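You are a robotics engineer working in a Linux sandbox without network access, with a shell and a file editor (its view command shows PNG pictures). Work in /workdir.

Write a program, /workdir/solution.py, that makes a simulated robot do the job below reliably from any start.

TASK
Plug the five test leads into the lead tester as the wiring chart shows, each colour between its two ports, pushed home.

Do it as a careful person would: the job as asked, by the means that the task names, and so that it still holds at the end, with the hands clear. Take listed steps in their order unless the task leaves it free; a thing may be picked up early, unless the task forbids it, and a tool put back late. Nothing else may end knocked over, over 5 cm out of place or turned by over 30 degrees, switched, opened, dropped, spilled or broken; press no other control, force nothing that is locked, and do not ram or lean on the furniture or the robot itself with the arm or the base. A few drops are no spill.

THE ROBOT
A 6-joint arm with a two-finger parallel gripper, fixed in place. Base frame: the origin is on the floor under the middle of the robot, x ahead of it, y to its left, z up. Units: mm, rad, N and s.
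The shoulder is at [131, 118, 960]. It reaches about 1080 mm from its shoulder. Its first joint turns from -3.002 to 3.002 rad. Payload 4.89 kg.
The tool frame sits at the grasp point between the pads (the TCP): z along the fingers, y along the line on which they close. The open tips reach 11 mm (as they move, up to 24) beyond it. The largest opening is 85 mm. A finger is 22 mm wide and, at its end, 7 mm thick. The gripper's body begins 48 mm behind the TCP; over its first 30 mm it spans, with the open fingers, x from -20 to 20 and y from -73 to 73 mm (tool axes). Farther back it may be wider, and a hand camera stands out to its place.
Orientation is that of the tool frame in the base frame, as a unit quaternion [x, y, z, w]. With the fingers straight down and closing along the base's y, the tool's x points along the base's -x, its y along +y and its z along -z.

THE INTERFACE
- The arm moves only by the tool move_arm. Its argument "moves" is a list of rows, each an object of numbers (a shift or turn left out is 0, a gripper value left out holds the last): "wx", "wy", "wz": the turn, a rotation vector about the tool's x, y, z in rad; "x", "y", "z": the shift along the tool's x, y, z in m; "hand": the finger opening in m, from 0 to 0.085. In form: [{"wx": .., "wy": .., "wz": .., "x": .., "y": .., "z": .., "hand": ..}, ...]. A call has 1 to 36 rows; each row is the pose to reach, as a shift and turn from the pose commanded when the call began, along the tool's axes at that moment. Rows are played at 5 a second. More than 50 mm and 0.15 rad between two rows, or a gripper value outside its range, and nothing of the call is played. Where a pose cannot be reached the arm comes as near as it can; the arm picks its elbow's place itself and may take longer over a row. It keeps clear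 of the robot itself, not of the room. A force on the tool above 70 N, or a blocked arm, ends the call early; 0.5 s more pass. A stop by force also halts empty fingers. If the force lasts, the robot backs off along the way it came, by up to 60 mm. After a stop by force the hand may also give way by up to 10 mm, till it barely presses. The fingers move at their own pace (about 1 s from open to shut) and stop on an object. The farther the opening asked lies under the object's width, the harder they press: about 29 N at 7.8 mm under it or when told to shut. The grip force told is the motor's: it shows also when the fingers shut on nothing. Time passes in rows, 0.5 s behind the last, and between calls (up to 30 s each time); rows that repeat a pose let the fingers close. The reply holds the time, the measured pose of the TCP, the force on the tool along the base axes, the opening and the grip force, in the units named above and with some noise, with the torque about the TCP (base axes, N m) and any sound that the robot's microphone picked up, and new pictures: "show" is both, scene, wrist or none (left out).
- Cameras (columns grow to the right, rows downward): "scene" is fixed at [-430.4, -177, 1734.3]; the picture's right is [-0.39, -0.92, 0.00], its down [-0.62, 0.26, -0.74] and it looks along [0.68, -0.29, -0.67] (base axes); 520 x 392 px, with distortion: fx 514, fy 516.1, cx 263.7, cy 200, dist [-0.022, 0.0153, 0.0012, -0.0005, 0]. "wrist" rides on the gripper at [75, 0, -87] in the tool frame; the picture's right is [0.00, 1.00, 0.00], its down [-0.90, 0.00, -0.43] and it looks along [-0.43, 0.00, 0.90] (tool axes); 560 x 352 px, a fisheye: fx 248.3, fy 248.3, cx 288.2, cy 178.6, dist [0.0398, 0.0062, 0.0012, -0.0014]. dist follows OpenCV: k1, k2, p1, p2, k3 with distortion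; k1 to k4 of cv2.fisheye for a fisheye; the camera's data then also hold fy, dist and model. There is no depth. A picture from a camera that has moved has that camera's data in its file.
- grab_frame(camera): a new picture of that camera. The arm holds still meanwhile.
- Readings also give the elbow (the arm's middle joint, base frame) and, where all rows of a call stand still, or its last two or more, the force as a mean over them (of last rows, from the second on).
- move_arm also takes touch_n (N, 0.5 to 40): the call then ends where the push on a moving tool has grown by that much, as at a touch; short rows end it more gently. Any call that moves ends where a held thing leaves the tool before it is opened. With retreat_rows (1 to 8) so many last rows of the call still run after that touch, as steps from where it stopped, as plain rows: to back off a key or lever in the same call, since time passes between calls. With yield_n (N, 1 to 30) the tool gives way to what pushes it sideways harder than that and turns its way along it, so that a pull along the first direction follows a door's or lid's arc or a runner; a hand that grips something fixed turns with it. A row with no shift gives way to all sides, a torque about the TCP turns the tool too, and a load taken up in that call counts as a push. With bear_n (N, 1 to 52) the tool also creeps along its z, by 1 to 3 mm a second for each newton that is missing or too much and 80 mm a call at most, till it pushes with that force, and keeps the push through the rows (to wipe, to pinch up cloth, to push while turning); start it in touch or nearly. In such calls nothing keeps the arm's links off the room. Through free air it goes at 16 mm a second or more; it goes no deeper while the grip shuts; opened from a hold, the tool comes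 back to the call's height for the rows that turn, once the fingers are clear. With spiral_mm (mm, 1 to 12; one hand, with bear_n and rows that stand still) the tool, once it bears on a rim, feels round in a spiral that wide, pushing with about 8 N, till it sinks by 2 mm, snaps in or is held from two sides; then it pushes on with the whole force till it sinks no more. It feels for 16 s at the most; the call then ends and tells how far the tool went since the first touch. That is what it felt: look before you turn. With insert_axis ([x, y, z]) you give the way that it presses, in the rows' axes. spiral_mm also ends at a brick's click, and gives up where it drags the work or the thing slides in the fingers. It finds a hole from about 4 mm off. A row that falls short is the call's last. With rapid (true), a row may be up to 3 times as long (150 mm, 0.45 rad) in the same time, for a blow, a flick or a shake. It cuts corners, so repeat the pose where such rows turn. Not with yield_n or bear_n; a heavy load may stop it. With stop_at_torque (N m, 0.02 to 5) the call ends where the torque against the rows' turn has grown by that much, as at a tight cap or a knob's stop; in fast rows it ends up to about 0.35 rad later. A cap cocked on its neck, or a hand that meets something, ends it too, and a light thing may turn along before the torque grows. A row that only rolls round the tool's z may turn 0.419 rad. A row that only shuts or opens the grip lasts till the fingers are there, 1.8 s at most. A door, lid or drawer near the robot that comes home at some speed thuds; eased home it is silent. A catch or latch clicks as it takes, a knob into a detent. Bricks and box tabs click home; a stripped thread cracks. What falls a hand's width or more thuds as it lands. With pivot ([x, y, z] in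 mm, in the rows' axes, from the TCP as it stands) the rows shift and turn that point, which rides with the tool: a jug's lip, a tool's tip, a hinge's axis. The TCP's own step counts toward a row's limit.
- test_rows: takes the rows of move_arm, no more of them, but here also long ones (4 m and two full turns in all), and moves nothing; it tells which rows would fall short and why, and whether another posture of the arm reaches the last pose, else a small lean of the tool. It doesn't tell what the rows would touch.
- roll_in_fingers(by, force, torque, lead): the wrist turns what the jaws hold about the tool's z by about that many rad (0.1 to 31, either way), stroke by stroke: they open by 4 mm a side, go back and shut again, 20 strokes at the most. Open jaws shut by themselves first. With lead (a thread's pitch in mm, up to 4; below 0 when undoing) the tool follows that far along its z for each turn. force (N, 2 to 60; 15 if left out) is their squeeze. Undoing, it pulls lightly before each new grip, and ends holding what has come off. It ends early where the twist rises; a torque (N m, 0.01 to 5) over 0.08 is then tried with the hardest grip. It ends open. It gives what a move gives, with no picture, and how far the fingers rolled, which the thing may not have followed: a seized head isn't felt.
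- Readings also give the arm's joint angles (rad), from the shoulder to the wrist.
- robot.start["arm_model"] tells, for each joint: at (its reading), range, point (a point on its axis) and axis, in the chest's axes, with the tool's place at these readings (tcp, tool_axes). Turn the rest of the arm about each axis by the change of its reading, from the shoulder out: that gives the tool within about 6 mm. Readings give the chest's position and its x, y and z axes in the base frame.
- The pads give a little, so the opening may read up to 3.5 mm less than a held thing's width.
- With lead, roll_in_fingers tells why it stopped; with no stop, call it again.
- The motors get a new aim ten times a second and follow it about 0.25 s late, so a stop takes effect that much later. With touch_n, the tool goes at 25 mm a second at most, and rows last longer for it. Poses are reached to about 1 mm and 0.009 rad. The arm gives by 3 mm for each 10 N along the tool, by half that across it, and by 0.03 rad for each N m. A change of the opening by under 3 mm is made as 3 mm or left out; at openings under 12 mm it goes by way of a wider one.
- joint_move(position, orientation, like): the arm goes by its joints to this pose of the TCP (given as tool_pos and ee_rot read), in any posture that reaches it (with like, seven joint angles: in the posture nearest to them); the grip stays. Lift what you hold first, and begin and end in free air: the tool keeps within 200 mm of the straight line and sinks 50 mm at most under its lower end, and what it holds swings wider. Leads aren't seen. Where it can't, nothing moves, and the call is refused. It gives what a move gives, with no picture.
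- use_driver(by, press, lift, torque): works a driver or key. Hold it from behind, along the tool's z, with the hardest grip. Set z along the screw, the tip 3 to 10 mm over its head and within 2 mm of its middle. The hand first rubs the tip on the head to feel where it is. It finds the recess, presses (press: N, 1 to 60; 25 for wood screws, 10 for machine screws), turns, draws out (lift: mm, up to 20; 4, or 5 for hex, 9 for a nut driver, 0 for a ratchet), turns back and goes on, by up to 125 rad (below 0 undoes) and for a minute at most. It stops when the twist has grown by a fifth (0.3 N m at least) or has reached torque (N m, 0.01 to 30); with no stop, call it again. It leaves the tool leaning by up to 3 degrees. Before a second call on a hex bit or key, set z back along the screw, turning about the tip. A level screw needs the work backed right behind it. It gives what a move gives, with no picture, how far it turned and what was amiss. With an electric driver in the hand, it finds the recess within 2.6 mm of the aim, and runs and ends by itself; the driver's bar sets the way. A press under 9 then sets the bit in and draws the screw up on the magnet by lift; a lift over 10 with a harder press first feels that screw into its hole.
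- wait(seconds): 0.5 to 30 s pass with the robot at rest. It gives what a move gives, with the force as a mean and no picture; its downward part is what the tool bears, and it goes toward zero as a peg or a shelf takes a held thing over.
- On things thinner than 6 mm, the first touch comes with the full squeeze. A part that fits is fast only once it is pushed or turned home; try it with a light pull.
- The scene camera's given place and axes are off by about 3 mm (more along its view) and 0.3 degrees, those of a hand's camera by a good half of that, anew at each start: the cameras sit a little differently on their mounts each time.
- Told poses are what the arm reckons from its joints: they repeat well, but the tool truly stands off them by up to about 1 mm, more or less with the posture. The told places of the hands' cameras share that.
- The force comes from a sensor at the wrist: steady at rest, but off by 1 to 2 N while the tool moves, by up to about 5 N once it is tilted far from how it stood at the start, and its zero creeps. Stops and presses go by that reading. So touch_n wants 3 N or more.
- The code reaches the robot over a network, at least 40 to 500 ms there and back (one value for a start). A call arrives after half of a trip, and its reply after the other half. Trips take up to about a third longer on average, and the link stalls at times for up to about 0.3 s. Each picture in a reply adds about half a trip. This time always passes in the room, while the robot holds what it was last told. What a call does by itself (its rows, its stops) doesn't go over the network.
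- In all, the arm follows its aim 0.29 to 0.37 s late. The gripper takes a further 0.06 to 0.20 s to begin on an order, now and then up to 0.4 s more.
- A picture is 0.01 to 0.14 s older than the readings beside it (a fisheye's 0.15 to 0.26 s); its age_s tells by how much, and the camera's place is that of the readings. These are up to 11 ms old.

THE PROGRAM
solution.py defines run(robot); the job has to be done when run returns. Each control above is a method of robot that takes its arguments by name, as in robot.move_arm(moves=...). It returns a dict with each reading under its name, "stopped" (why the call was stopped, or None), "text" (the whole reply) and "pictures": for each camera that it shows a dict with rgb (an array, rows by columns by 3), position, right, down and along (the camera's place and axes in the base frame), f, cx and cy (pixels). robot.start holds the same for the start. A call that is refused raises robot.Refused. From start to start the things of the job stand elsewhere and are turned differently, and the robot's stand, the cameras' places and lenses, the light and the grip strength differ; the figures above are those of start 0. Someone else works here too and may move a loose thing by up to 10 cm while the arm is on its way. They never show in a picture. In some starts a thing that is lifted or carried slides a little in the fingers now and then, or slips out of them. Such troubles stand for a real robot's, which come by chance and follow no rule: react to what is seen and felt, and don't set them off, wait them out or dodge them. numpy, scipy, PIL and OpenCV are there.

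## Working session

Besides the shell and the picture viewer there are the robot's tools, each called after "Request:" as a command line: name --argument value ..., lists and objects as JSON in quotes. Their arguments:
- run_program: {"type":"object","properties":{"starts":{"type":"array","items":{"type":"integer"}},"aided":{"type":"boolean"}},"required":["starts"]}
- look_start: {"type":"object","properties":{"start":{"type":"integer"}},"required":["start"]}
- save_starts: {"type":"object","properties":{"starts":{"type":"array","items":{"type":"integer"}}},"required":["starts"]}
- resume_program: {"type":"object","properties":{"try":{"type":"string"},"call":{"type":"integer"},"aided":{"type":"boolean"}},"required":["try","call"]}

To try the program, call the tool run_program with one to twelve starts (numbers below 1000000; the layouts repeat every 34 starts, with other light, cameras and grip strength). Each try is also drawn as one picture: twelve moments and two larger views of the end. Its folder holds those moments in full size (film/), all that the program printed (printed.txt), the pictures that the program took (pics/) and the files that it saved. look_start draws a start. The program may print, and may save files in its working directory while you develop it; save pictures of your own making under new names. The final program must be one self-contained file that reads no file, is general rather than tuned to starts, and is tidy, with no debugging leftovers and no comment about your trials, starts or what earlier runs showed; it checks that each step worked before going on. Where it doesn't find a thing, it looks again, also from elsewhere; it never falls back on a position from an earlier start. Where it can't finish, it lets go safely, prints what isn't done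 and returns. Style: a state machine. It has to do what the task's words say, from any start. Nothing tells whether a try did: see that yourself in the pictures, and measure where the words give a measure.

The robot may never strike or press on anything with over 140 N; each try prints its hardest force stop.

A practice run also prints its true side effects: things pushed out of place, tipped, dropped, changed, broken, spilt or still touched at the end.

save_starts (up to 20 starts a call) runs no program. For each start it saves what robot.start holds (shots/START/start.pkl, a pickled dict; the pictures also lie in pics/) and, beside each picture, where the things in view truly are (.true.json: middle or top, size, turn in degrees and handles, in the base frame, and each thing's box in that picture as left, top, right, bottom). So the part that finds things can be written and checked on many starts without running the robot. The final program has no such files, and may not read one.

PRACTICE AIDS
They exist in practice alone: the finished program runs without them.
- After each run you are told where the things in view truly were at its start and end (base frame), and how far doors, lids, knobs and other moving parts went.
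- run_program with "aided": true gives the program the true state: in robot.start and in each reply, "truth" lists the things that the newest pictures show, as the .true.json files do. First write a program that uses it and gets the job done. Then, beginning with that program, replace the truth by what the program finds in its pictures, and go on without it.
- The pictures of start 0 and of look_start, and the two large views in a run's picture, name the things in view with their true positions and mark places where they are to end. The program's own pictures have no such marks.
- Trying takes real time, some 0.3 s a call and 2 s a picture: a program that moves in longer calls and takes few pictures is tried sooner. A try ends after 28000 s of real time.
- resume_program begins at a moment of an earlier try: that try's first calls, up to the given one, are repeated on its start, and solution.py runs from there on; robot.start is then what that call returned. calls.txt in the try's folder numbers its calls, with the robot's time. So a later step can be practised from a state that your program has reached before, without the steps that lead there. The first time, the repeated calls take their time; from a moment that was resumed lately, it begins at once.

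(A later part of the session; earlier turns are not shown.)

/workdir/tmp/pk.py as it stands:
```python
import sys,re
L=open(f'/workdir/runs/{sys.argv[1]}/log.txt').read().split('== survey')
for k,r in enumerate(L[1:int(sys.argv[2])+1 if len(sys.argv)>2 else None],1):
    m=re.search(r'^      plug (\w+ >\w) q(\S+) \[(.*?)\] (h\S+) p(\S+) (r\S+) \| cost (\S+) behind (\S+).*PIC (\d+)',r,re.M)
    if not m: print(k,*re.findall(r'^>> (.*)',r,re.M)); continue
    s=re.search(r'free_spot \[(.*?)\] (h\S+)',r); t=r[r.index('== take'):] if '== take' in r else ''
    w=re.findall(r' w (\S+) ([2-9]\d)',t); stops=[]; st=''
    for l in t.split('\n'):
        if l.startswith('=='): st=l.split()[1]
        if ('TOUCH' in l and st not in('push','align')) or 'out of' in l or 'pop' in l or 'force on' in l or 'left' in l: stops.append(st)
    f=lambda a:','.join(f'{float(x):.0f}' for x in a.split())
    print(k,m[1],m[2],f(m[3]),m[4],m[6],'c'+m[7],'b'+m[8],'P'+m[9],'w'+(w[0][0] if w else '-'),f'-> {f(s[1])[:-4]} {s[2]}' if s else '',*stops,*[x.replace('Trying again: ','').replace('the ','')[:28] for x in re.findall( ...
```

View /workdir/runs/042_start1083/film.png

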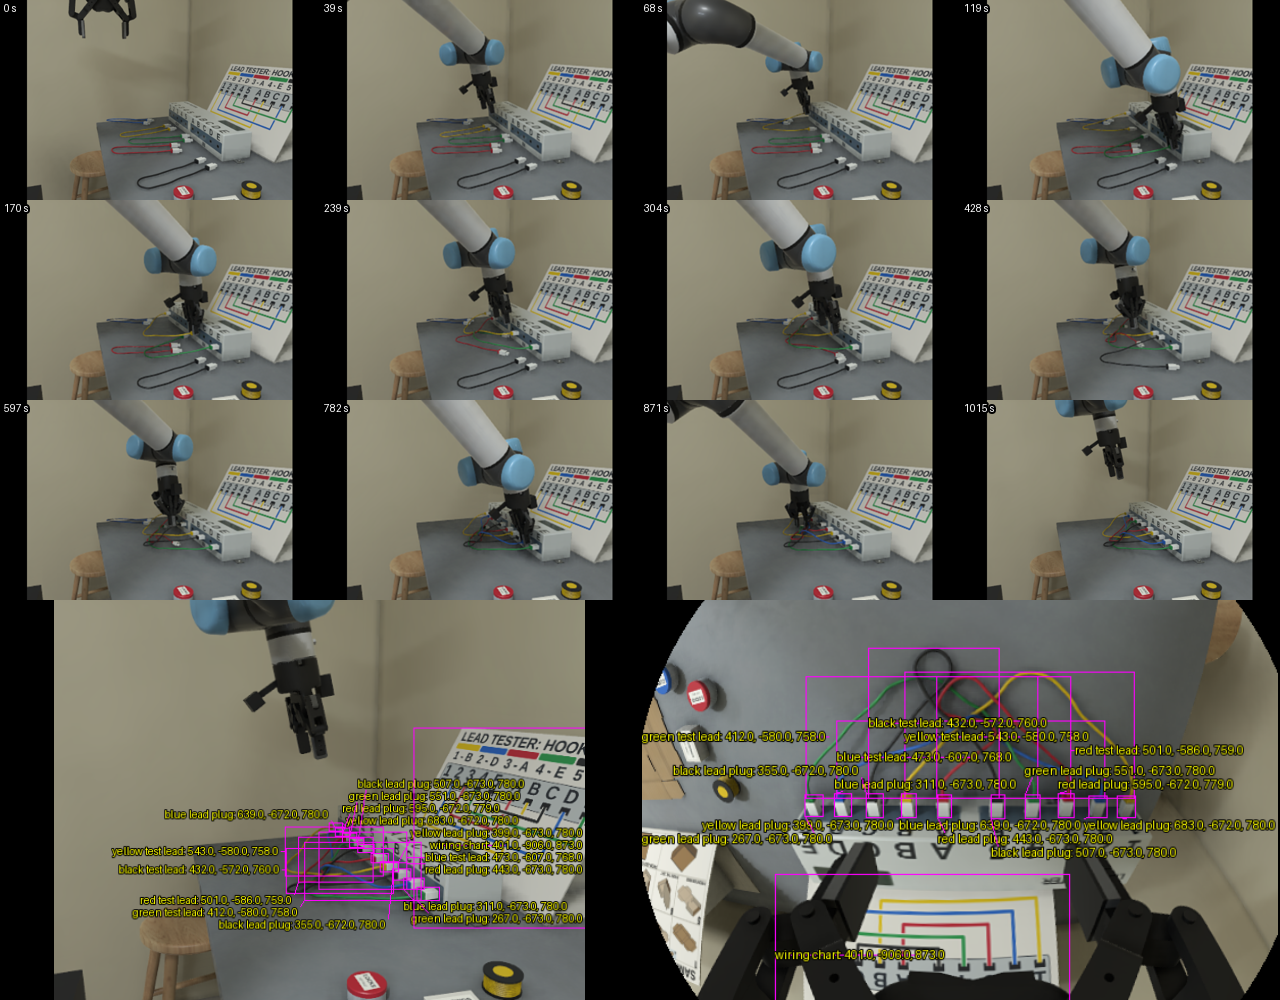

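Request:
run_program --starts '[1066,1067,1068,1069,1070,1072,1073,1074,1076,1077,1078,1079]'

```text
start 1066: the program ran to its end; ended at 522 s after 180 calls; force stops 0; side effects: none; picture: runs/043_start1066/film.png
truly, at the start (base frame, mm): yellow test lead middle [509.0, -533.0, 743.0]; yellow lead plug middle [547.0, -649.0, 746.0], turned -173.0 degrees; yellow lead plug middle [501.0, -655.0, 746.0], turned -173.0 degrees; blue test lead middle [599.0, -451.0, 743.0]; blue lead plug middle [662.0, -555.0, 746.0], turned -160.0 degrees; blue lead plug middle [619.0, -571.0, 746.0], turned -160.0 degrees; red test lead middle [318.0, -520.0, 743.0]; red lead plug middle [344.0, -639.0, 746.0], turned -178.0 degrees; red lead plug middle [298.0, -640.0, 746.0], turned 179.0 degrees; green test lead middle [433.0, -517.0, 743.0]; green lead plug middle [433.0, -639.0, 746.0], turned 169.0 degrees; green lead plug middle [388.0, -630.0, 746.0], turned 169.0 degrees; black test lead middle [258.0, -547.0, 744.0]; black lead plug middle [214.0, -663.0, 746.0], turned 151.0 degrees; black lead plug middle [178.0, -636.0, 746.0], turned 149.0 degrees
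truly, at the end (base frame, mm): yellow test lead middle [491.0, -600.0, 767.0]; yellow lead plug middle [349.0, -673.0, 780.0], turned 180.0 degrees; yellow lead plug middle [633.0, -672.0, 780.0], turned -180.0 degrees; blue test lead middle [426.0, -597.0, 772.0]; blue lead plug middle [261.0, -673.0, 780.0], turned 180.0 degrees; blue lead plug middle [589.0, -673.0, 780.0], turned -180.0 degrees; red test lead middle [450.0, -578.0, 760.0]; red lead plug middle [393.0, -673.0, 780.0], turned 180.0 degrees; red lead plug middle [545.0, -673.0, 780.0], turned -180.0 degrees; green test lead middle [368.0, -582.0, 760.0]; green lead plug middle [501.0, -673.0, 780.0], turned -180.0 degrees; green lead plug middle [217.0, -673.0, 780.0], turned 180.0 degrees; black test lead middle [383.0, -560.0, 758.0]; black lead plug middle [457.0, -673.0, 780.0], turned -180.0 degrees; black lead plug middle [305.0, -673.0, 780.0], turned 180.0 degrees; wiring chart middle [435.0, -916.0, 873.0], turned -176.0 degrees
All five leads are plugged in.
survey 11 search 0 take 10 align 10 push 10 park 0 press 0 pics 81 cpu 44

start 1067: the program ran to its end; ended at 534 s after 180 calls; force stops 0; side effects: none; picture: runs/043_start1067/film.png
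truly, at the start (base frame, mm): yellow test lead middle [666.0, -512.0, 743.0]; yellow lead plug middle [663.0, -635.0, 746.0], turned 166.0 degrees; yellow lead plug middle [618.0, -622.0, 746.0], turned 174.0 degrees; blue test lead middle [696.0, -487.0, 744.0]; blue lead plug middle [750.0, -597.0, 746.0], turned -165.0 degrees; blue lead plug middle [707.0, -608.0, 746.0], turned -161.0 degrees; red test lead middle [410.0, -504.0, 743.0]; red lead plug middle [453.0, -618.0, 746.0], turned -170.0 degrees; red lead plug middle [407.0, -626.0, 746.0], turned -170.0 degrees; green test lead middle [532.0, -497.0, 743.0]; green lead plug middle [561.0, -615.0, 746.0], turned -177.0 degrees; green lead plug middle [515.0, -617.0, 746.0], turned -177.0 degrees; black test lead middle [330.0, -460.0, 743.0]; black lead plug middle [328.0, -582.0, 746.0], turned 168.0 degrees; black lead plug middle [283.0, -572.0, 746.0], turned 168.0 degrees; red lock tub middle [160.0, -502.0, 751.0], turned 180.0 degrees
truly, at the end (base frame, mm): yellow test lead middle [591.0, -580.0, 761.0]; yellow lead plug middle [733.0, -673.0, 780.0], turned -180.0 degrees; yellow lead plug middle [449.0, -673.0, 780.0], turned 180.0 degrees; blue test lead middle [526.0, -600.0, 772.0]; blue lead plug middle [361.0, -673.0, 780.0], turned 180.0 degrees; blue lead plug middle [689.0, -673.0, 780.0], turned -180.0 degrees; red test lead middle [548.0, -578.0, 761.0]; red lead plug middle [493.0, -673.0, 780.0], turned 180.0 degrees; red lead plug middle [645.0, -672.0, 780.0], turned -180.0 degrees; green test lead middle [464.0, -580.0, 762.0]; green lead plug middle [601.0, -673.0, 780.0], turned -180.0 degrees; green lead plug middle [317.0, -672.0, 780.0], turned 180.0 degrees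; black test lead middle [483.0, -559.0, 760.0]; black lead plug middle [557.0, -673.0, 780.0], turned -180.0 degrees; black lead plug middle [405.0, -673.0, 780.0], turned 180.0 degrees; wiring chart middle [581.0, -930.0, 873.0], turned -180.0 degrees
All five leads are plugged in.
survey 11 search 0 take 10 align 10 push 10 park 0 press 0 pics 81 cpu 45

start 1068: the program ran to its end; ended at 541 s after 180 calls; force stops 0; side effects: none; picture: runs/043_start1068/film.png
truly, at the start (base frame, mm): yellow test lead middle [591.0, -480.0, 743.0]; yellow lead plug middle [608.0, -601.0, 746.0], turned 177.0 degrees; yellow lead plug middle [562.0, -599.0, 746.0], turned 177.0 degrees; blue test lead middle [684.0, -431.0, 743.0]; blue lead plug middle [714.0, -549.0, 746.0], turned -177.0 degrees; blue lead plug middle [668.0, -551.0, 746.0], turned -177.0 degrees; red test lead middle [394.0, -471.0, 743.0]; red lead plug middle [403.0, -592.0, 746.0], turned 174.0 degrees; red lead plug middle [358.0, -587.0, 746.0], turned 174.0 degrees; green test lead middle [474.0, -463.0, 743.0]; green lead plug middle [493.0, -583.0, 746.0], turned 178.0 degrees; green lead plug middle [447.0, -582.0, 746.0], turned 178.0 degrees; black test lead middle [245.0, -398.0, 743.0]; black lead plug middle [322.0, -492.0, 746.0], turned -152.0 degrees; black lead plug middle [281.0, -514.0, 746.0], turned -152.0 degrees
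truly, at the end (base frame, mm): yellow test lead middle [541.0, -530.0, 760.0]; yellow lead plug middle [683.0, -623.0, 780.0], turned -180.0 degrees; yellow lead plug middle [399.0, -623.0, 780.0], turned 180.0 degrees; blue test lead middle [476.0, -549.0, 770.0]; blue lead plug middle [311.0, -623.0, 780.0], turned 180.0 degrees; blue lead plug middle [639.0, -623.0, 780.0], turned -180.0 degrees; red test lead middle [500.0, -528.0, 759.0]; red lead plug middle [443.0, -623.0, 780.0], turned 180.0 degrees; red lead plug middle [595.0, -622.0, 780.0], turned -180.0 degrees; green test lead middle [416.0, -530.0, 761.0]; green lead plug middle [551.0, -623.0, 780.0], turned -180.0 degrees; green lead plug middle [267.0, -623.0, 780.0], turned 180.0 degrees; black test lead middle [434.0, -509.0, 761.0]; black lead plug middle [507.0, -623.0, 780.0], turned -180.0 degrees; black lead plug middle [355.0, -623.0, 780.0], turned -180.0 degrees; wiring chart middle [480.0, -836.0, 873.0], turned -179.0 degrees
All five leads are plugged in.
survey 11 search 0 take 10 align 10 push 10 park 0 press 0 pics 81 cpu 50

start 1069: the program ran to its end; ended at 545 s after 180 calls; force stops 0; side effects: none; picture: runs/043_start1069/film.png
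truly, at the start (base frame, mm): yellow test lead middle [663.0, -439.0, 743.0]; yellow lead plug middle [644.0, -560.0, 746.0], turned 160.0 degrees; yellow lead plug middle [601.0, -544.0, 746.0], turned 160.0 degrees; blue test lead middle [764.0, -394.0, 743.0]; blue lead plug middle [786.0, -514.0, 746.0], turned 179.0 degrees; blue lead plug middle [740.0, -513.0, 746.0], turned 179.0 degrees; red test lead middle [393.0, -382.0, 743.0]; red lead plug middle [420.0, -490.0, 746.0], turned -179.0 degrees; red lead plug middle [390.0, -510.0, 746.0], turned -178.0 degrees; green test lead middle [488.0, -439.0, 743.0]; green lead plug middle [543.0, -552.0, 746.0], turned -164.0 degrees; green lead plug middle [497.0, -556.0, 746.0], turned -164.0 degrees; black test lead middle [289.0, -343.0, 743.0]; black lead plug middle [348.0, -449.0, 746.0], turned -162.0 degrees; black lead plug middle [304.0, -464.0, 746.0], turned -162.0 degrees; wire spool middle [130.0, -557.0, 751.0], turned 0.0 degrees
truly, at the end (base frame, mm): yellow test lead middle [594.0, -481.0, 760.0]; yellow lead plug middle [733.0, -573.0, 780.0], turned -180.0 degrees; yellow lead plug middle [449.0, -572.0, 780.0], turned 180.0 degrees; blue test lead middle [526.0, -502.0, 769.0]; blue lead plug middle [361.0, -573.0, 780.0], turned 180.0 degrees; blue lead plug middle [689.0, -573.0, 780.0], turned -180.0 degrees; red test lead middle [555.0, -481.0, 759.0]; red lead plug middle [493.0, -573.0, 780.0], turned 180.0 degrees; red lead plug middle [645.0, -573.0, 780.0], turned -180.0 degrees; green test lead middle [463.0, -480.0, 759.0]; green lead plug middle [601.0, -573.0, 780.0], turned -180.0 degrees; green lead plug middle [317.0, -573.0, 780.0], turned 180.0 degrees; black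 test lead middle [482.0, -469.0, 768.0]; black lead plug middle [405.0, -573.0, 780.0], turned 180.0 degrees; black lead plug middle [557.0, -572.0, 780.0], turned -180.0 degrees; wiring chart middle [438.0, -805.0, 873.0], turned -178.0 degrees
All five leads are plugged in.
survey 11 search 0 take 10 align 10 push 10 park 0 press 0 pics 81 cpu 47

start 1070: the program ran to its end; ended at 594 s after 184 calls; force stops 0; side effects: none; picture: runs/043_start1070/film.png
truly, at the start (base frame, mm): yellow test lead middle [639.0, -403.0, 743.0]; yellow lead plug middle [644.0, -525.0, 746.0], turned 172.0 degrees; yellow lead plug middle [599.0, -518.0, 746.0], turned 172.0 degrees; blue test lead middle [784.0, -339.0, 743.0]; blue lead plug middle [750.0, -456.0, 746.0], turned 153.0 degrees; blue lead plug middle [709.0, -435.0, 746.0], turned 153.0 degrees; red test lead middle [425.0, -393.0, 744.0]; red lead plug middle [452.0, -511.0, 746.0], turned -173.0 degrees; red lead plug middle [421.0, -511.0, 746.0], turned -175.0 degrees; green test lead middle [484.0, -384.0, 743.0]; green lead plug middle [549.0, -488.0, 746.0], turned -158.0 degrees; green lead plug middle [506.0, -503.0, 746.0], turned -162.0 degrees; black test lead middle [255.0, -450.0, 743.0]; black lead plug middle [317.0, -555.0, 746.0], turned -160.0 degrees; black lead plug middle [273.0, -570.0, 746.0], turned -160.0 degrees
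truly, at the end (base frame, mm): yellow test lead middle [593.0, -480.0, 760.0]; yellow lead plug middle [733.0, -572.0, 780.0], turned -180.0 degrees; yellow lead plug middle [449.0, -573.0, 780.0], turned 180.0 degrees; blue test lead middle [527.0, -501.0, 770.0]; blue lead plug middle [361.0, -573.0, 780.0], turned 180.0 degrees; blue lead plug middle [689.0, -573.0, 780.0], turned -180.0 degrees; red test lead middle [545.0, -476.0, 760.0]; red lead plug middle [493.0, -573.0, 780.0], turned -180.0 degrees; red lead plug middle [645.0, -573.0, 780.0], turned -180.0 degrees; green test lead middle [465.0, -480.0, 761.0]; green lead plug middle [601.0, -573.0, 780.0], turned -180.0 degrees; green lead plug middle [317.0, -573.0, 780.0], turned 180.0 degrees; black test lead middle [474.0, -472.0, 764.0]; black lead plug middle [404.0, -572.0, 780.0], turned -177.0 degrees; black lead plug middle [557.0, -572.0, 780.0], turned 180.0 degrees; wiring chart middle [501.0, -784.0, 873.0], turned 178.0 degrees
All five leads are plugged in.
survey 11 search 0 take 10 align 10 push 10 park 0 press 0 pics 81 cpu 48

start 1072: the program ran to its end; ended at 1097 s after 334 calls; force stops 0; side effects: none; picture: runs/043_start1072/film.png
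truly, at the start (base frame, mm): yellow test lead middle [573.0, -475.0, 743.0]; yellow lead plug middle [577.0, -597.0, 746.0], turned 171.0 degrees; yellow lead plug middle [531.0, -590.0, 746.0], turned 171.0 degrees; blue test lead middle [702.0, -470.0, 743.0]; blue lead plug middle [706.0, -591.0, 746.0], turned 171.0 degrees; blue lead plug middle [660.0, -584.0, 746.0], turned 171.0 degrees; red test lead middle [418.0, -381.0, 743.0]; red lead plug middle [427.0, -503.0, 746.0], turned 173.0 degrees; red lead plug middle [381.0, -497.0, 746.0], turned 173.0 degrees; green test lead middle [467.0, -478.0, 743.0]; green lead plug middle [450.0, -598.0, 746.0], turned 162.0 degrees; green lead plug middle [406.0, -584.0, 746.0], turned 162.0 degrees; black test lead middle [195.0, -479.0, 743.0]; black lead plug middle [256.0, -585.0, 746.0], turned -161.0 degrees; black lead plug middle [212.0, -600.0, 746.0], turned -161.0 degrees; wire spool middle [80.0, -607.0, 751.0], turned 0.0 degrees
truly, at the end (base frame, mm): yellow test lead middle [534.0, -532.0, 755.0]; yellow lead plug middle [683.0, -623.0, 780.0], turned -180.0 degrees; yellow lead plug middle [399.0, -623.0, 780.0], turned 180.0 degrees; blue test lead middle [476.0, -548.0, 767.0]; blue lead plug middle [311.0, -623.0, 780.0], turned 0.0 degrees; blue lead plug middle [639.0, -622.0, 780.0], turned -179.0 degrees; red test lead middle [500.0, -541.0, 758.0]; red lead plug middle [443.0, -623.0, 780.0], turned 180.0 degrees; red lead plug middle [595.0, -622.0, 780.0], turned -180.0 degrees; green test lead middle [414.0, -529.0, 763.0]; green lead plug middle [551.0, -622.0, 780.0], turned 178.0 degrees; green lead plug middle [267.0, -622.0, 780.0], turned 180.0 degrees; black test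 lead middle [429.0, -521.0, 760.0]; black lead plug middle [355.0, -623.0, 780.0], turned 180.0 degrees; black lead plug middle [507.0, -622.0, 780.0], turned -180.0 degrees; wiring chart middle [505.0, -839.0, 873.0], turned 178.0 degrees
truly, parts that move: sample box inner wall turns from 90 (shut) to 0 (open) degrees: 0 at the start, 0 to 0 on the way, 0 at the end
yellow plug was laid down to be taken afresh; Port D has lost its plug.; yellow plug was laid down to be taken afresh; fingers met something on their way down; red plug was laid down to be taken afresh; green plug was laid down to be taken afresh; green plug was laid down to be taken afresh; yellow plug was laid down to be taken afresh; All five leads are plugged in.
survey 20 search 0 take 18 align 11 push 11 park 6 press 2 pics 143 cpu 99

start 1073: the program ran to its end; ended at 529 s after 180 calls; force stops 0; side effects: none; picture: runs/043_start1073/film.png
truly, at the start (base frame, mm): yellow test lead middle [471.0, -542.0, 743.0]; yellow lead plug middle [481.0, -663.0, 746.0], turned 173.0 degrees; yellow lead plug middle [435.0, -659.0, 746.0], turned 174.0 degrees; blue test lead middle [582.0, -470.0, 743.0]; blue lead plug middle [584.0, -592.0, 746.0], turned 170.0 degrees; blue lead plug middle [539.0, -584.0, 746.0], turned 170.0 degrees; red test lead middle [239.0, -523.0, 743.0]; red lead plug middle [280.0, -637.0, 746.0], turned -171.0 degrees; red lead plug middle [235.0, -645.0, 746.0], turned -171.0 degrees; green test lead middle [356.0, -463.0, 743.0]; green lead plug middle [403.0, -575.0, 746.0], turned -168.0 degrees; green lead plug middle [358.0, -585.0, 746.0], turned -168.0 degrees; black test lead middle [120.0, -469.0, 743.0]; black lead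 plug middle [183.0, -573.0, 746.0], turned -160.0 degrees; black lead plug middle [140.0, -589.0, 746.0], turned -160.0 degrees; wire spool middle [-20.0, -657.0, 751.0], turned 0.0 degrees
truly, at the end (base frame, mm): yellow test lead middle [441.0, -580.0, 760.0]; yellow lead plug middle [583.0, -672.0, 780.0], turned -180.0 degrees; yellow lead plug middle [299.0, -673.0, 780.0], turned 180.0 degrees; blue test lead middle [376.0, -600.0, 768.0]; blue lead plug middle [211.0, -673.0, 780.0], turned 180.0 degrees; blue lead plug middle [539.0, -673.0, 780.0], turned -180.0 degrees; red test lead middle [400.0, -579.0, 759.0]; red lead plug middle [343.0, -673.0, 780.0], turned 180.0 degrees; red lead plug middle [495.0, -673.0, 780.0], turned -180.0 degrees; green test lead middle [316.0, -580.0, 761.0]; green lead plug middle [451.0, -673.0, 780.0], turned -180.0 degrees; green lead plug middle [167.0, -673.0, 780.0], turned 180.0 degrees; black test lead middle [331.0, -569.0, 768.0]; black lead plug middle [255.0, -673.0, 780.0], turned 180.0 degrees; black lead plug middle [407.0, -673.0, 780.0], turned -180.0 degrees; wiring chart middle [288.0, -886.0, 873.0], turned -178.0 degrees
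All five leads are plugged in.
survey 11 search 0 take 10 align 10 push 10 park 0 press 0 pics 81 cpu 48

start 1074: the program ran to its end; ended at 604 s after 195 calls; force stops 0; side effects: none; picture: runs/043_start1074/film.png
truly, at the start (base frame, mm): yellow test lead middle [578.0, -485.0, 743.0]; yellow lead plug middle [584.0, -606.0, 746.0], turned 176.0 degrees; yellow lead plug middle [539.0, -602.0, 746.0], turned 172.0 degrees; blue test lead middle [653.0, -441.0, 743.0]; blue lead plug middle [700.0, -558.0, 746.0], turned -165.0 degrees; blue lead plug middle [658.0, -557.0, 746.0], turned -165.0 degrees; red test lead middle [415.0, -539.0, 743.0]; red lead plug middle [412.0, -661.0, 746.0], turned 168.0 degrees; red lead plug middle [367.0, -651.0, 746.0], turned 168.0 degrees; green test lead middle [490.0, -467.0, 743.0]; green lead plug middle [500.0, -588.0, 746.0], turned 174.0 degrees; green lead plug middle [455.0, -583.0, 746.0], turned 174.0 degrees; black test lead middle [291.0, -510.0, 743.0]; black lead plug middle [292.0, -632.0, 746.0], turned 170.0 degrees; black lead plug middle [247.0, -623.0, 746.0], turned 170.0 degrees; red lock tub middle [110.0, -502.0, 751.0], turned 180.0 degrees
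truly, at the end (base frame, mm): yellow test lead middle [541.0, -579.0, 761.0]; yellow lead plug middle [683.0, -672.0, 780.0], turned -180.0 degrees; yellow lead plug middle [399.0, -673.0, 780.0], turned 180.0 degrees; blue test lead middle [476.0, -602.0, 772.0]; blue lead plug middle [311.0, -673.0, 780.0], turned 180.0 degrees; blue lead plug middle [639.0, -673.0, 780.0], turned -180.0 degrees; red test lead middle [497.0, -580.0, 763.0]; red lead plug middle [443.0, -673.0, 780.0], turned 180.0 degrees; red lead plug middle [595.0, -673.0, 780.0], turned -180.0 degrees; green test lead middle [411.0, -580.0, 764.0]; green lead plug middle [551.0, -672.0, 780.0], turned -180.0 degrees; green lead plug middle [267.0, -673.0, 780.0], turned 180.0 degrees; black test lead middle [431.0, -560.0, 759.0]; black lead plug middle [507.0, -673.0, 780.0], turned -180.0 degrees; black lead plug middle [355.0, -673.0, 780.0], turned 180.0 degrees; wiring chart middle [504.0, -906.0, 873.0], turned 176.0 degrees
yellow plug got away; All five leads are plugged in.
survey 12 search 0 take 11 align 10 push 10 park 0 press 0 pics 87 cpu 51

start 1076: the program ran to its end; ended at 672 s after 217 calls; force stops 0; side effects: none; picture: runs/043_start1076/film.png
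truly, at the start (base frame, mm): yellow test lead middle [502.0, -510.0, 744.0]; yellow lead plug middle [532.0, -636.0, 746.0], turned -172.0 degrees; yellow lead plug middle [510.0, -617.0, 746.0], turned -157.0 degrees; blue test lead middle [715.0, -602.0, 741.0]; blue lead plug middle [658.0, -710.0, 746.0], turned 141.0 degrees; blue lead plug middle [622.0, -681.0, 746.0], turned 141.0 degrees; red test lead middle [244.0, -540.0, 744.0]; red lead plug middle [330.0, -636.0, 746.0], turned -146.0 degrees; red lead plug middle [290.0, -641.0, 746.0], turned -138.0 degrees; green test lead middle [437.0, -583.0, 743.0]; green lead plug middle [425.0, -705.0, 746.0], turned 173.0 degrees; green lead plug middle [382.0, -690.0, 746.0], turned 162.0 degrees; black test lead middle [240.0, -545.0, 744.0]; black lead plug middle [227.0, -666.0, 746.0], turned 161.0 degrees; black lead plug middle [183.0, -653.0, 746.0], turned 163.0 degrees; red lock tub middle [60.0, -552.0, 751.0], turned 180.0 degrees
truly, at the end (base frame, mm): yellow test lead middle [490.0, -629.0, 764.0]; yellow lead plug middle [633.0, -722.0, 780.0], turned 180.0 degrees; yellow lead plug middle [349.0, -723.0, 780.0], turned -180.0 degrees; blue test lead middle [425.0, -658.0, 774.0]; blue lead plug middle [261.0, -723.0, 780.0], turned 180.0 degrees; blue lead plug middle [589.0, -723.0, 780.0], turned -180.0 degrees; red test lead middle [434.0, -625.0, 760.0]; red lead plug middle [393.0, -723.0, 780.0], turned 0.0 degrees; red lead plug middle [545.0, -723.0, 780.0], turned 0.0 degrees; green test lead middle [368.0, -630.0, 761.0]; green lead plug middle [501.0, -723.0, 780.0], turned -180.0 degrees; green lead plug middle [217.0, -723.0, 780.0], turned 180.0 degrees; black test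 lead middle [388.0, -610.0, 759.0]; black lead plug middle [457.0, -723.0, 780.0], turned 180.0 degrees; black lead plug middle [305.0, -723.0, 780.0], turned 180.0 degrees; wiring chart middle [395.0, -960.0, 873.0], turned 179.0 degrees
red plug was laid down to be taken afresh; yellow plug was laid down to be taken afresh; All five leads are plugged in.
survey 13 search 0 take 12 align 10 push 10 park 2 press 0 pics 93 cpu 59

start 1077: the program ran to its end; ended at 602 s after 181 calls; force stops 0; side effects: none; picture: runs/043_start1077/film.png
truly, at the start (base frame, mm): yellow test lead middle [461.0, -551.0, 744.0]; yellow lead plug middle [479.0, -667.0, 746.0], turned 177.0 degrees; yellow lead plug middle [435.0, -675.0, 746.0], turned 177.0 degrees; blue test lead middle [514.0, -488.0, 743.0]; blue lead plug middle [571.0, -604.0, 746.0], turned -163.0 degrees; blue lead plug middle [534.0, -596.0, 746.0], turned -154.0 degrees; red test lead middle [291.0, -489.0, 743.0]; red lead plug middle [315.0, -608.0, 746.0], turned -180.0 degrees; red lead plug middle [269.0, -609.0, 746.0], turned -180.0 degrees; green test lead middle [357.0, -566.0, 743.0]; green lead plug middle [394.0, -682.0, 746.0], turned -173.0 degrees; green lead plug middle [348.0, -687.0, 746.0], turned -173.0 degrees; black test lead middle [146.0, -590.0, 743.0]; black lead plug middle [212.0, -693.0, 746.0], turned -158.0 degrees; black lead plug middle [169.0, -710.0, 746.0], turned -158.0 degrees; sample box left front ear middle [-201.0, -712.0, 741.0], turned to -0.0 degrees (shut 90.0, open 0.0)
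truly, at the end (base frame, mm): yellow test lead middle [432.0, -632.0, 761.0]; yellow lead plug middle [583.0, -722.0, 780.0], turned -180.0 degrees; yellow lead plug middle [299.0, -723.0, 780.0], turned -180.0 degrees; blue test lead middle [376.0, -647.0, 767.0]; blue lead plug middle [211.0, -723.0, 780.0], turned 180.0 degrees; blue lead plug middle [539.0, -722.0, 780.0], turned -180.0 degrees; red test lead middle [389.0, -633.0, 762.0]; red lead plug middle [343.0, -722.0, 780.0], turned -179.0 degrees; red lead plug middle [495.0, -723.0, 780.0], turned -180.0 degrees; green test lead middle [329.0, -650.0, 764.0]; green lead plug middle [451.0, -722.0, 780.0], turned 180.0 degrees; green lead plug middle [167.0, -723.0, 780.0], turned 180.0 degrees; black test lead middle [331.0, -622.0, 759.0]; black lead plug middle [255.0, -723.0, 780.0], turned 180.0 degrees; black lead plug middle [407.0, -723.0, 780.0], turned -180.0 degrees; wiring chart middle [334.0, -950.0, 873.0], turned -176.0 degrees
truly, parts that move: sample box left front ear turns from 90 (shut) to 0 (open) degrees: -0 at the start, -0 to -0 on the way, -0 at the end
All five leads are plugged in.
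survey 11 search 0 take 10 align 10 push 10 park 0 press 0 pics 81 cpu 51

start 1078: the program ran to its end; ended at 593 s after 182 calls; force stops 0; side effects: none; picture: runs/043_start1078/film.png
truly, at the start (base frame, mm): yellow test lead middle [551.0, -498.0, 743.0]; yellow lead plug middle [536.0, -619.0, 746.0], turned 162.0 degrees; yellow lead plug middle [492.0, -605.0, 746.0], turned 162.0 degrees; blue test lead middle [701.0, -577.0, 742.0]; blue lead plug middle [685.0, -697.0, 746.0], turned 162.0 degrees; blue lead plug middle [641.0, -683.0, 746.0], turned 162.0 degrees; red test lead middle [315.0, -560.0, 743.0]; red lead plug middle [361.0, -673.0, 746.0], turned -169.0 degrees; red lead plug middle [315.0, -682.0, 746.0], turned -169.0 degrees; green test lead middle [426.0, -549.0, 743.0]; green lead plug middle [441.0, -670.0, 746.0], turned 176.0 degrees; green lead plug middle [395.0, -667.0, 746.0], turned 176.0 degrees; black test lead middle [195.0, -508.0, 743.0]; black lead plug middle [223.0, -627.0, 746.0], turned -178.0 degrees; black lead plug middle [177.0, -629.0, 746.0], turned -178.0 degrees; red lock tub middle [60.0, -552.0, 751.0], turned 180.0 degrees
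truly, at the end (base frame, mm): yellow test lead middle [491.0, -630.0, 760.0]; yellow lead plug middle [633.0, -723.0, 780.0], turned -180.0 degrees; yellow lead plug middle [349.0, -723.0, 780.0], turned 180.0 degrees; blue test lead middle [427.0, -653.0, 769.0]; blue lead plug middle [261.0, -722.0, 780.0], turned 180.0 degrees; blue lead plug middle [589.0, -723.0, 780.0], turned -180.0 degrees; red test lead middle [449.0, -630.0, 759.0]; red lead plug middle [393.0, -722.0, 780.0], turned 180.0 degrees; red lead plug middle [545.0, -723.0, 780.0], turned -180.0 degrees; green test lead middle [363.0, -630.0, 761.0]; green lead plug middle [501.0, -723.0, 780.0], turned -180.0 degrees; green lead plug middle [217.0, -723.0, 780.0], turned 180.0 degrees; black test lead middle [382.0, -619.0, 768.0]; black lead plug middle [305.0, -723.0, 780.0], turned 180.0 degrees; black lead plug middle [457.0, -723.0, 780.0], turned -180.0 degrees; wiring chart middle [452.0, -949.0, 873.0], turned -179.0 degrees
truly, parts that move: sample box front wall turns from 90 (shut) to 0 (open) degrees: -0 at the start, -0 to -0 on the way, -0 at the end
All five leads are plugged in.
survey 11 search 0 take 10 align 10 push 10 park 0 press 0 pics 81 cpu 45

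start 1079: the program ran to its end; ended at 512 s after 180 calls; force stops 0; side effects: none; picture: runs/043_start1079/film.png
truly, at the start (base frame, mm): yellow test lead middle [606.0, -544.0, 743.0]; yellow lead plug middle [577.0, -662.0, 746.0], turned 156.0 degrees; yellow lead plug middle [535.0, -644.0, 746.0], turned 156.0 degrees; blue test lead middle [732.0, -510.0, 743.0]; blue lead plug middle [706.0, -629.0, 746.0], turned 156.0 degrees; blue lead plug middle [664.0, -611.0, 746.0], turned 156.0 degrees; red test lead middle [419.0, -560.0, 744.0]; red lead plug middle [386.0, -679.0, 746.0], turned 154.0 degrees; red lead plug middle [345.0, -656.0, 746.0], turned 155.0 degrees; green test lead middle [437.0, -536.0, 744.0]; green lead plug middle [490.0, -644.0, 746.0], turned -167.0 degrees; green lead plug middle [457.0, -654.0, 746.0], turned -156.0 degrees; black test lead middle [317.0, -472.0, 743.0]; black lead plug middle [333.0, -593.0, 746.0], turned 177.0 degrees; black lead plug middle [287.0, -590.0, 746.0], turned 177.0 degrees
truly, at the end (base frame, mm): yellow test lead middle [551.0, -634.0, 761.0]; yellow lead plug middle [683.0, -723.0, 780.0], turned -180.0 degrees; yellow lead plug middle [399.0, -722.0, 780.0], turned 180.0 degrees; blue test lead middle [477.0, -649.0, 774.0]; blue lead plug middle [311.0, -723.0, 780.0], turned 180.0 degrees; blue lead plug middle [639.0, -723.0, 780.0], turned -180.0 degrees; red test lead middle [499.0, -629.0, 760.0]; red lead plug middle [443.0, -723.0, 780.0], turned 180.0 degrees; red lead plug middle [595.0, -723.0, 780.0], turned -180.0 degrees; green test lead middle [414.0, -630.0, 761.0]; green lead plug middle [551.0, -723.0, 780.0], turned -180.0 degrees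; green lead plug middle [267.0, -723.0, 780.0], turned 180.0 degrees; black test lead middle [440.0, -610.0, 759.0]; black lead plug middle [507.0, -723.0, 780.0], turned 180.0 degrees; black lead plug middle [355.0, -723.0, 780.0], turned 180.0 degrees; wiring chart middle [416.0, -967.0, 873.0], turned 178.0 degrees
All five leads are plugged in.
survey 11 search 0 take 10 align 10 push 10 park 0 press 0 pics 81 cpu 45
```

```bash
cd /workdir/tmp; for r in ../runs/043_*; do echo -n "${r: -4} "; grep ports $r/log.txt | tail -1; done; python3 pk.py 043_start1072; ls ../runs/043_start1070/film
```

```text
1066       ports 1:0.0/0.69 2:0.2/0.74 3:-0.0/0.74 4:-0.1/0.79 5:-0.2/0.73 A:-0.2/0.83 B:-0.2/0.77 C:-0.2/0.77 D:-0.1/0.74 E:-0.1/0.70
1067       ports 1:0.1/0.74 2:0.4/0.77 3:0.2/0.76 4:0.1/0.79 5:-0.1/0.74 A:-0.1/0.79 B:-0.1/0.75 C:-0.2/0.74 D:-0.1/0.75 E:-0.2/0.69
1068       ports 1:0.1/0.75 2:0.2/0.76 3:0.0/0.75 4:-0.2/0.76 5:-0.3/0.73 A:-0.2/0.80 B:-0.2/0.77 C:-0.3/0.74 D:-0.3/0.75 E:-0.3/0.67
1069       ports 1:0.0/0.74 2:-0.1/0.75 3:-0.0/0.75 4:-0.2/0.76 5:-0.1/0.77 A:-0.2/0.79 B:-0.1/0.79 C:-0.2/0.74 D:-0.2/0.76 E:-0.3/0.69
1070       ports 1:-0.0/0.71 2:0.1/0.80 3:-0.0/0.78 4:-0.0/0.80 5:-0.1/0.70 A:0.0/0.83 B:0.1/0.79 C:0.5/0.77 D:0.0/0.74 E:-0.3/0.67
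1072       ports 1:-0.1/0.77 2:0.1/0.80 3:-0.1/0.76 4:0.1/0.77 5:-0.2/0.74 A:-0.1/0.81 B:-0.1/0.80 C:-0.2/0.78 D:-0.1/0.81 E:-0.2/0.68
1073       ports 1:0.2/0.73 2:0.1/0.79 3:0.0/0.75 4:-0.1/0.74 5:-0.2/0.71 A:-0.3/0.77 B:-0.3/0.73 C:-0.4/0.70 D:-0.3/0.74 E:-0.6/0.69
1074       ports 1:0.1/0.72 2:0.1/0.73 3:-0.1/0.72 4:-0.2/0.76 5:-0.3/0.71 A:-0.2/0.81 B:-0.2/0.77 C:-0.2/0.75 D:-0.1/0.76 E:-0.3/0.67
1076       ports 1:0.2/0.76 2:0.2/0.79 3:0.1/0.72 4:-0.1/0.78 5:-0.2/0.74 A:-0.3/0.81 B:-0.3/0.74 C:-0.3/0.75 D:-0.3/0.77 E:-0.4/0.67
1077       ports 1:-0.3/0.72 2:-0.1/0.74 3:-0.3/0.74 4:-0.2/0.78 5:-0.2/0.73 A:0.2/0.82 B:0.0/0.80 C:0.1/0.75 D:0.1/0.76 E:-0.1/0.64
1078       ports 1:0.2/0.73 2:0.4/0.79 3:0.0/0.75 4:0.0/0.78 5:-0.1/0.74 A:-0.1/0.81 B:-0.3/0.75 C:-0.3/0.74 D:-0.2/0.75 E:-0.4/0.68
1079       ports 1:-0.2/0.79 2:0.0/0.77 3:-0.2/0.78 4:-0.2/0.78 5:-0.2/0.75 A:-0.3/0.83 B:-0.1/0.79 C:-0.3/0.78 D:-0.1/0.77 E:-0.2/0.69
1 black >C 0.84 47,219,-34 h19 r0 c0.0 b7.5 P10 w15.1  The black plug is in port C.
2 green >E 0.84 48,69,-35 h-18 r0 c0.0 b7.5 P17 w14.8  The green plug is in port E.
3 blue >2 0.79 47,-185,-34 h-9 r-1 c0.0 b7.5 P24 w14.8  The blue plug is in port 2.
4 blue >D 0.82 40,-231,-34 h-9 r-1 c0.0 b7.5 P31 w14.8  The blue plug is in port D.
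5 yellow >1 0.77 35,-102,-34 h-9 r-1 c0.0 b7.5 P38 w14.8 -> 85,-197 h24 carry park
6 yellow >1 0.83 67,-187,-2 h24 r15 c1.0 b4 P47 w15.1 -> 125,-205 h29 Port D has lost its plug.
7 yellow >1 0.81 65,-189,-31 h15 r-3 c3.9 b5.5 P53 w-  take fingers met something on the
8 red >3 0.79 134,94,-35 h-7 r-0 c0.0 b7.5 P59 w14.8  The red plug is in port 3.
9 blue >D 0.77 72,152,-25 h-109 r-39 c0.8 b7.5 P66 w15.1  The blue plug is in port D.
10 red >A 0.84 28,40,-34 h-50 r-1 c3.6 b33 P73 w3.2 -> 125,83 h-49
11 red >A 0.79 128,100,-30 h-75 r-13 c0.0 b7.5 P79 w14.8  The red plug is in port A.
12 green >4 0.79 21,-45,-33 h10 r-2 c3.7 b43 P86 w3.2 -> 133,51 h2 park park park
13
14 green >4 0.47 104,-44,-32 h58 r-3 c3.1 b113 P98 w3.6 -> 197,51 h45
15 green >4 0.83 217,59,-35 h76 r2 c0.0 b7.5 P104 w15.1  The green plug is in port 4.
16 yellow >B 0.72 18,-67,-34 h25 r-2 c2.8 b13 P111 w0.0  The yellow plug is in port B
17 black >5 0.77 30,265,-34 h-21 r0 c0.2 b7.5 P118 w15.1  The black plug is in port 5.
18 yellow >1 0.64 60,-153,-29 h34 r-8 c3.4 b133 P125 w2.7 -> 141,-101 h33
19 yellow >1 0.85 177,-128,-32 h34 r-1 c0.0 b7.5 P131 w14.8  The yellow plug is in port 1
20 All five leads are plugged in.
00_0s.png
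01_22s.png
02_50s.png
03_86s.png
04_115s.png
05_149s.png
06_189s.png
07_246s.png
08_308s.png
09_407s.png
10_503s.png
11_594s.png
```

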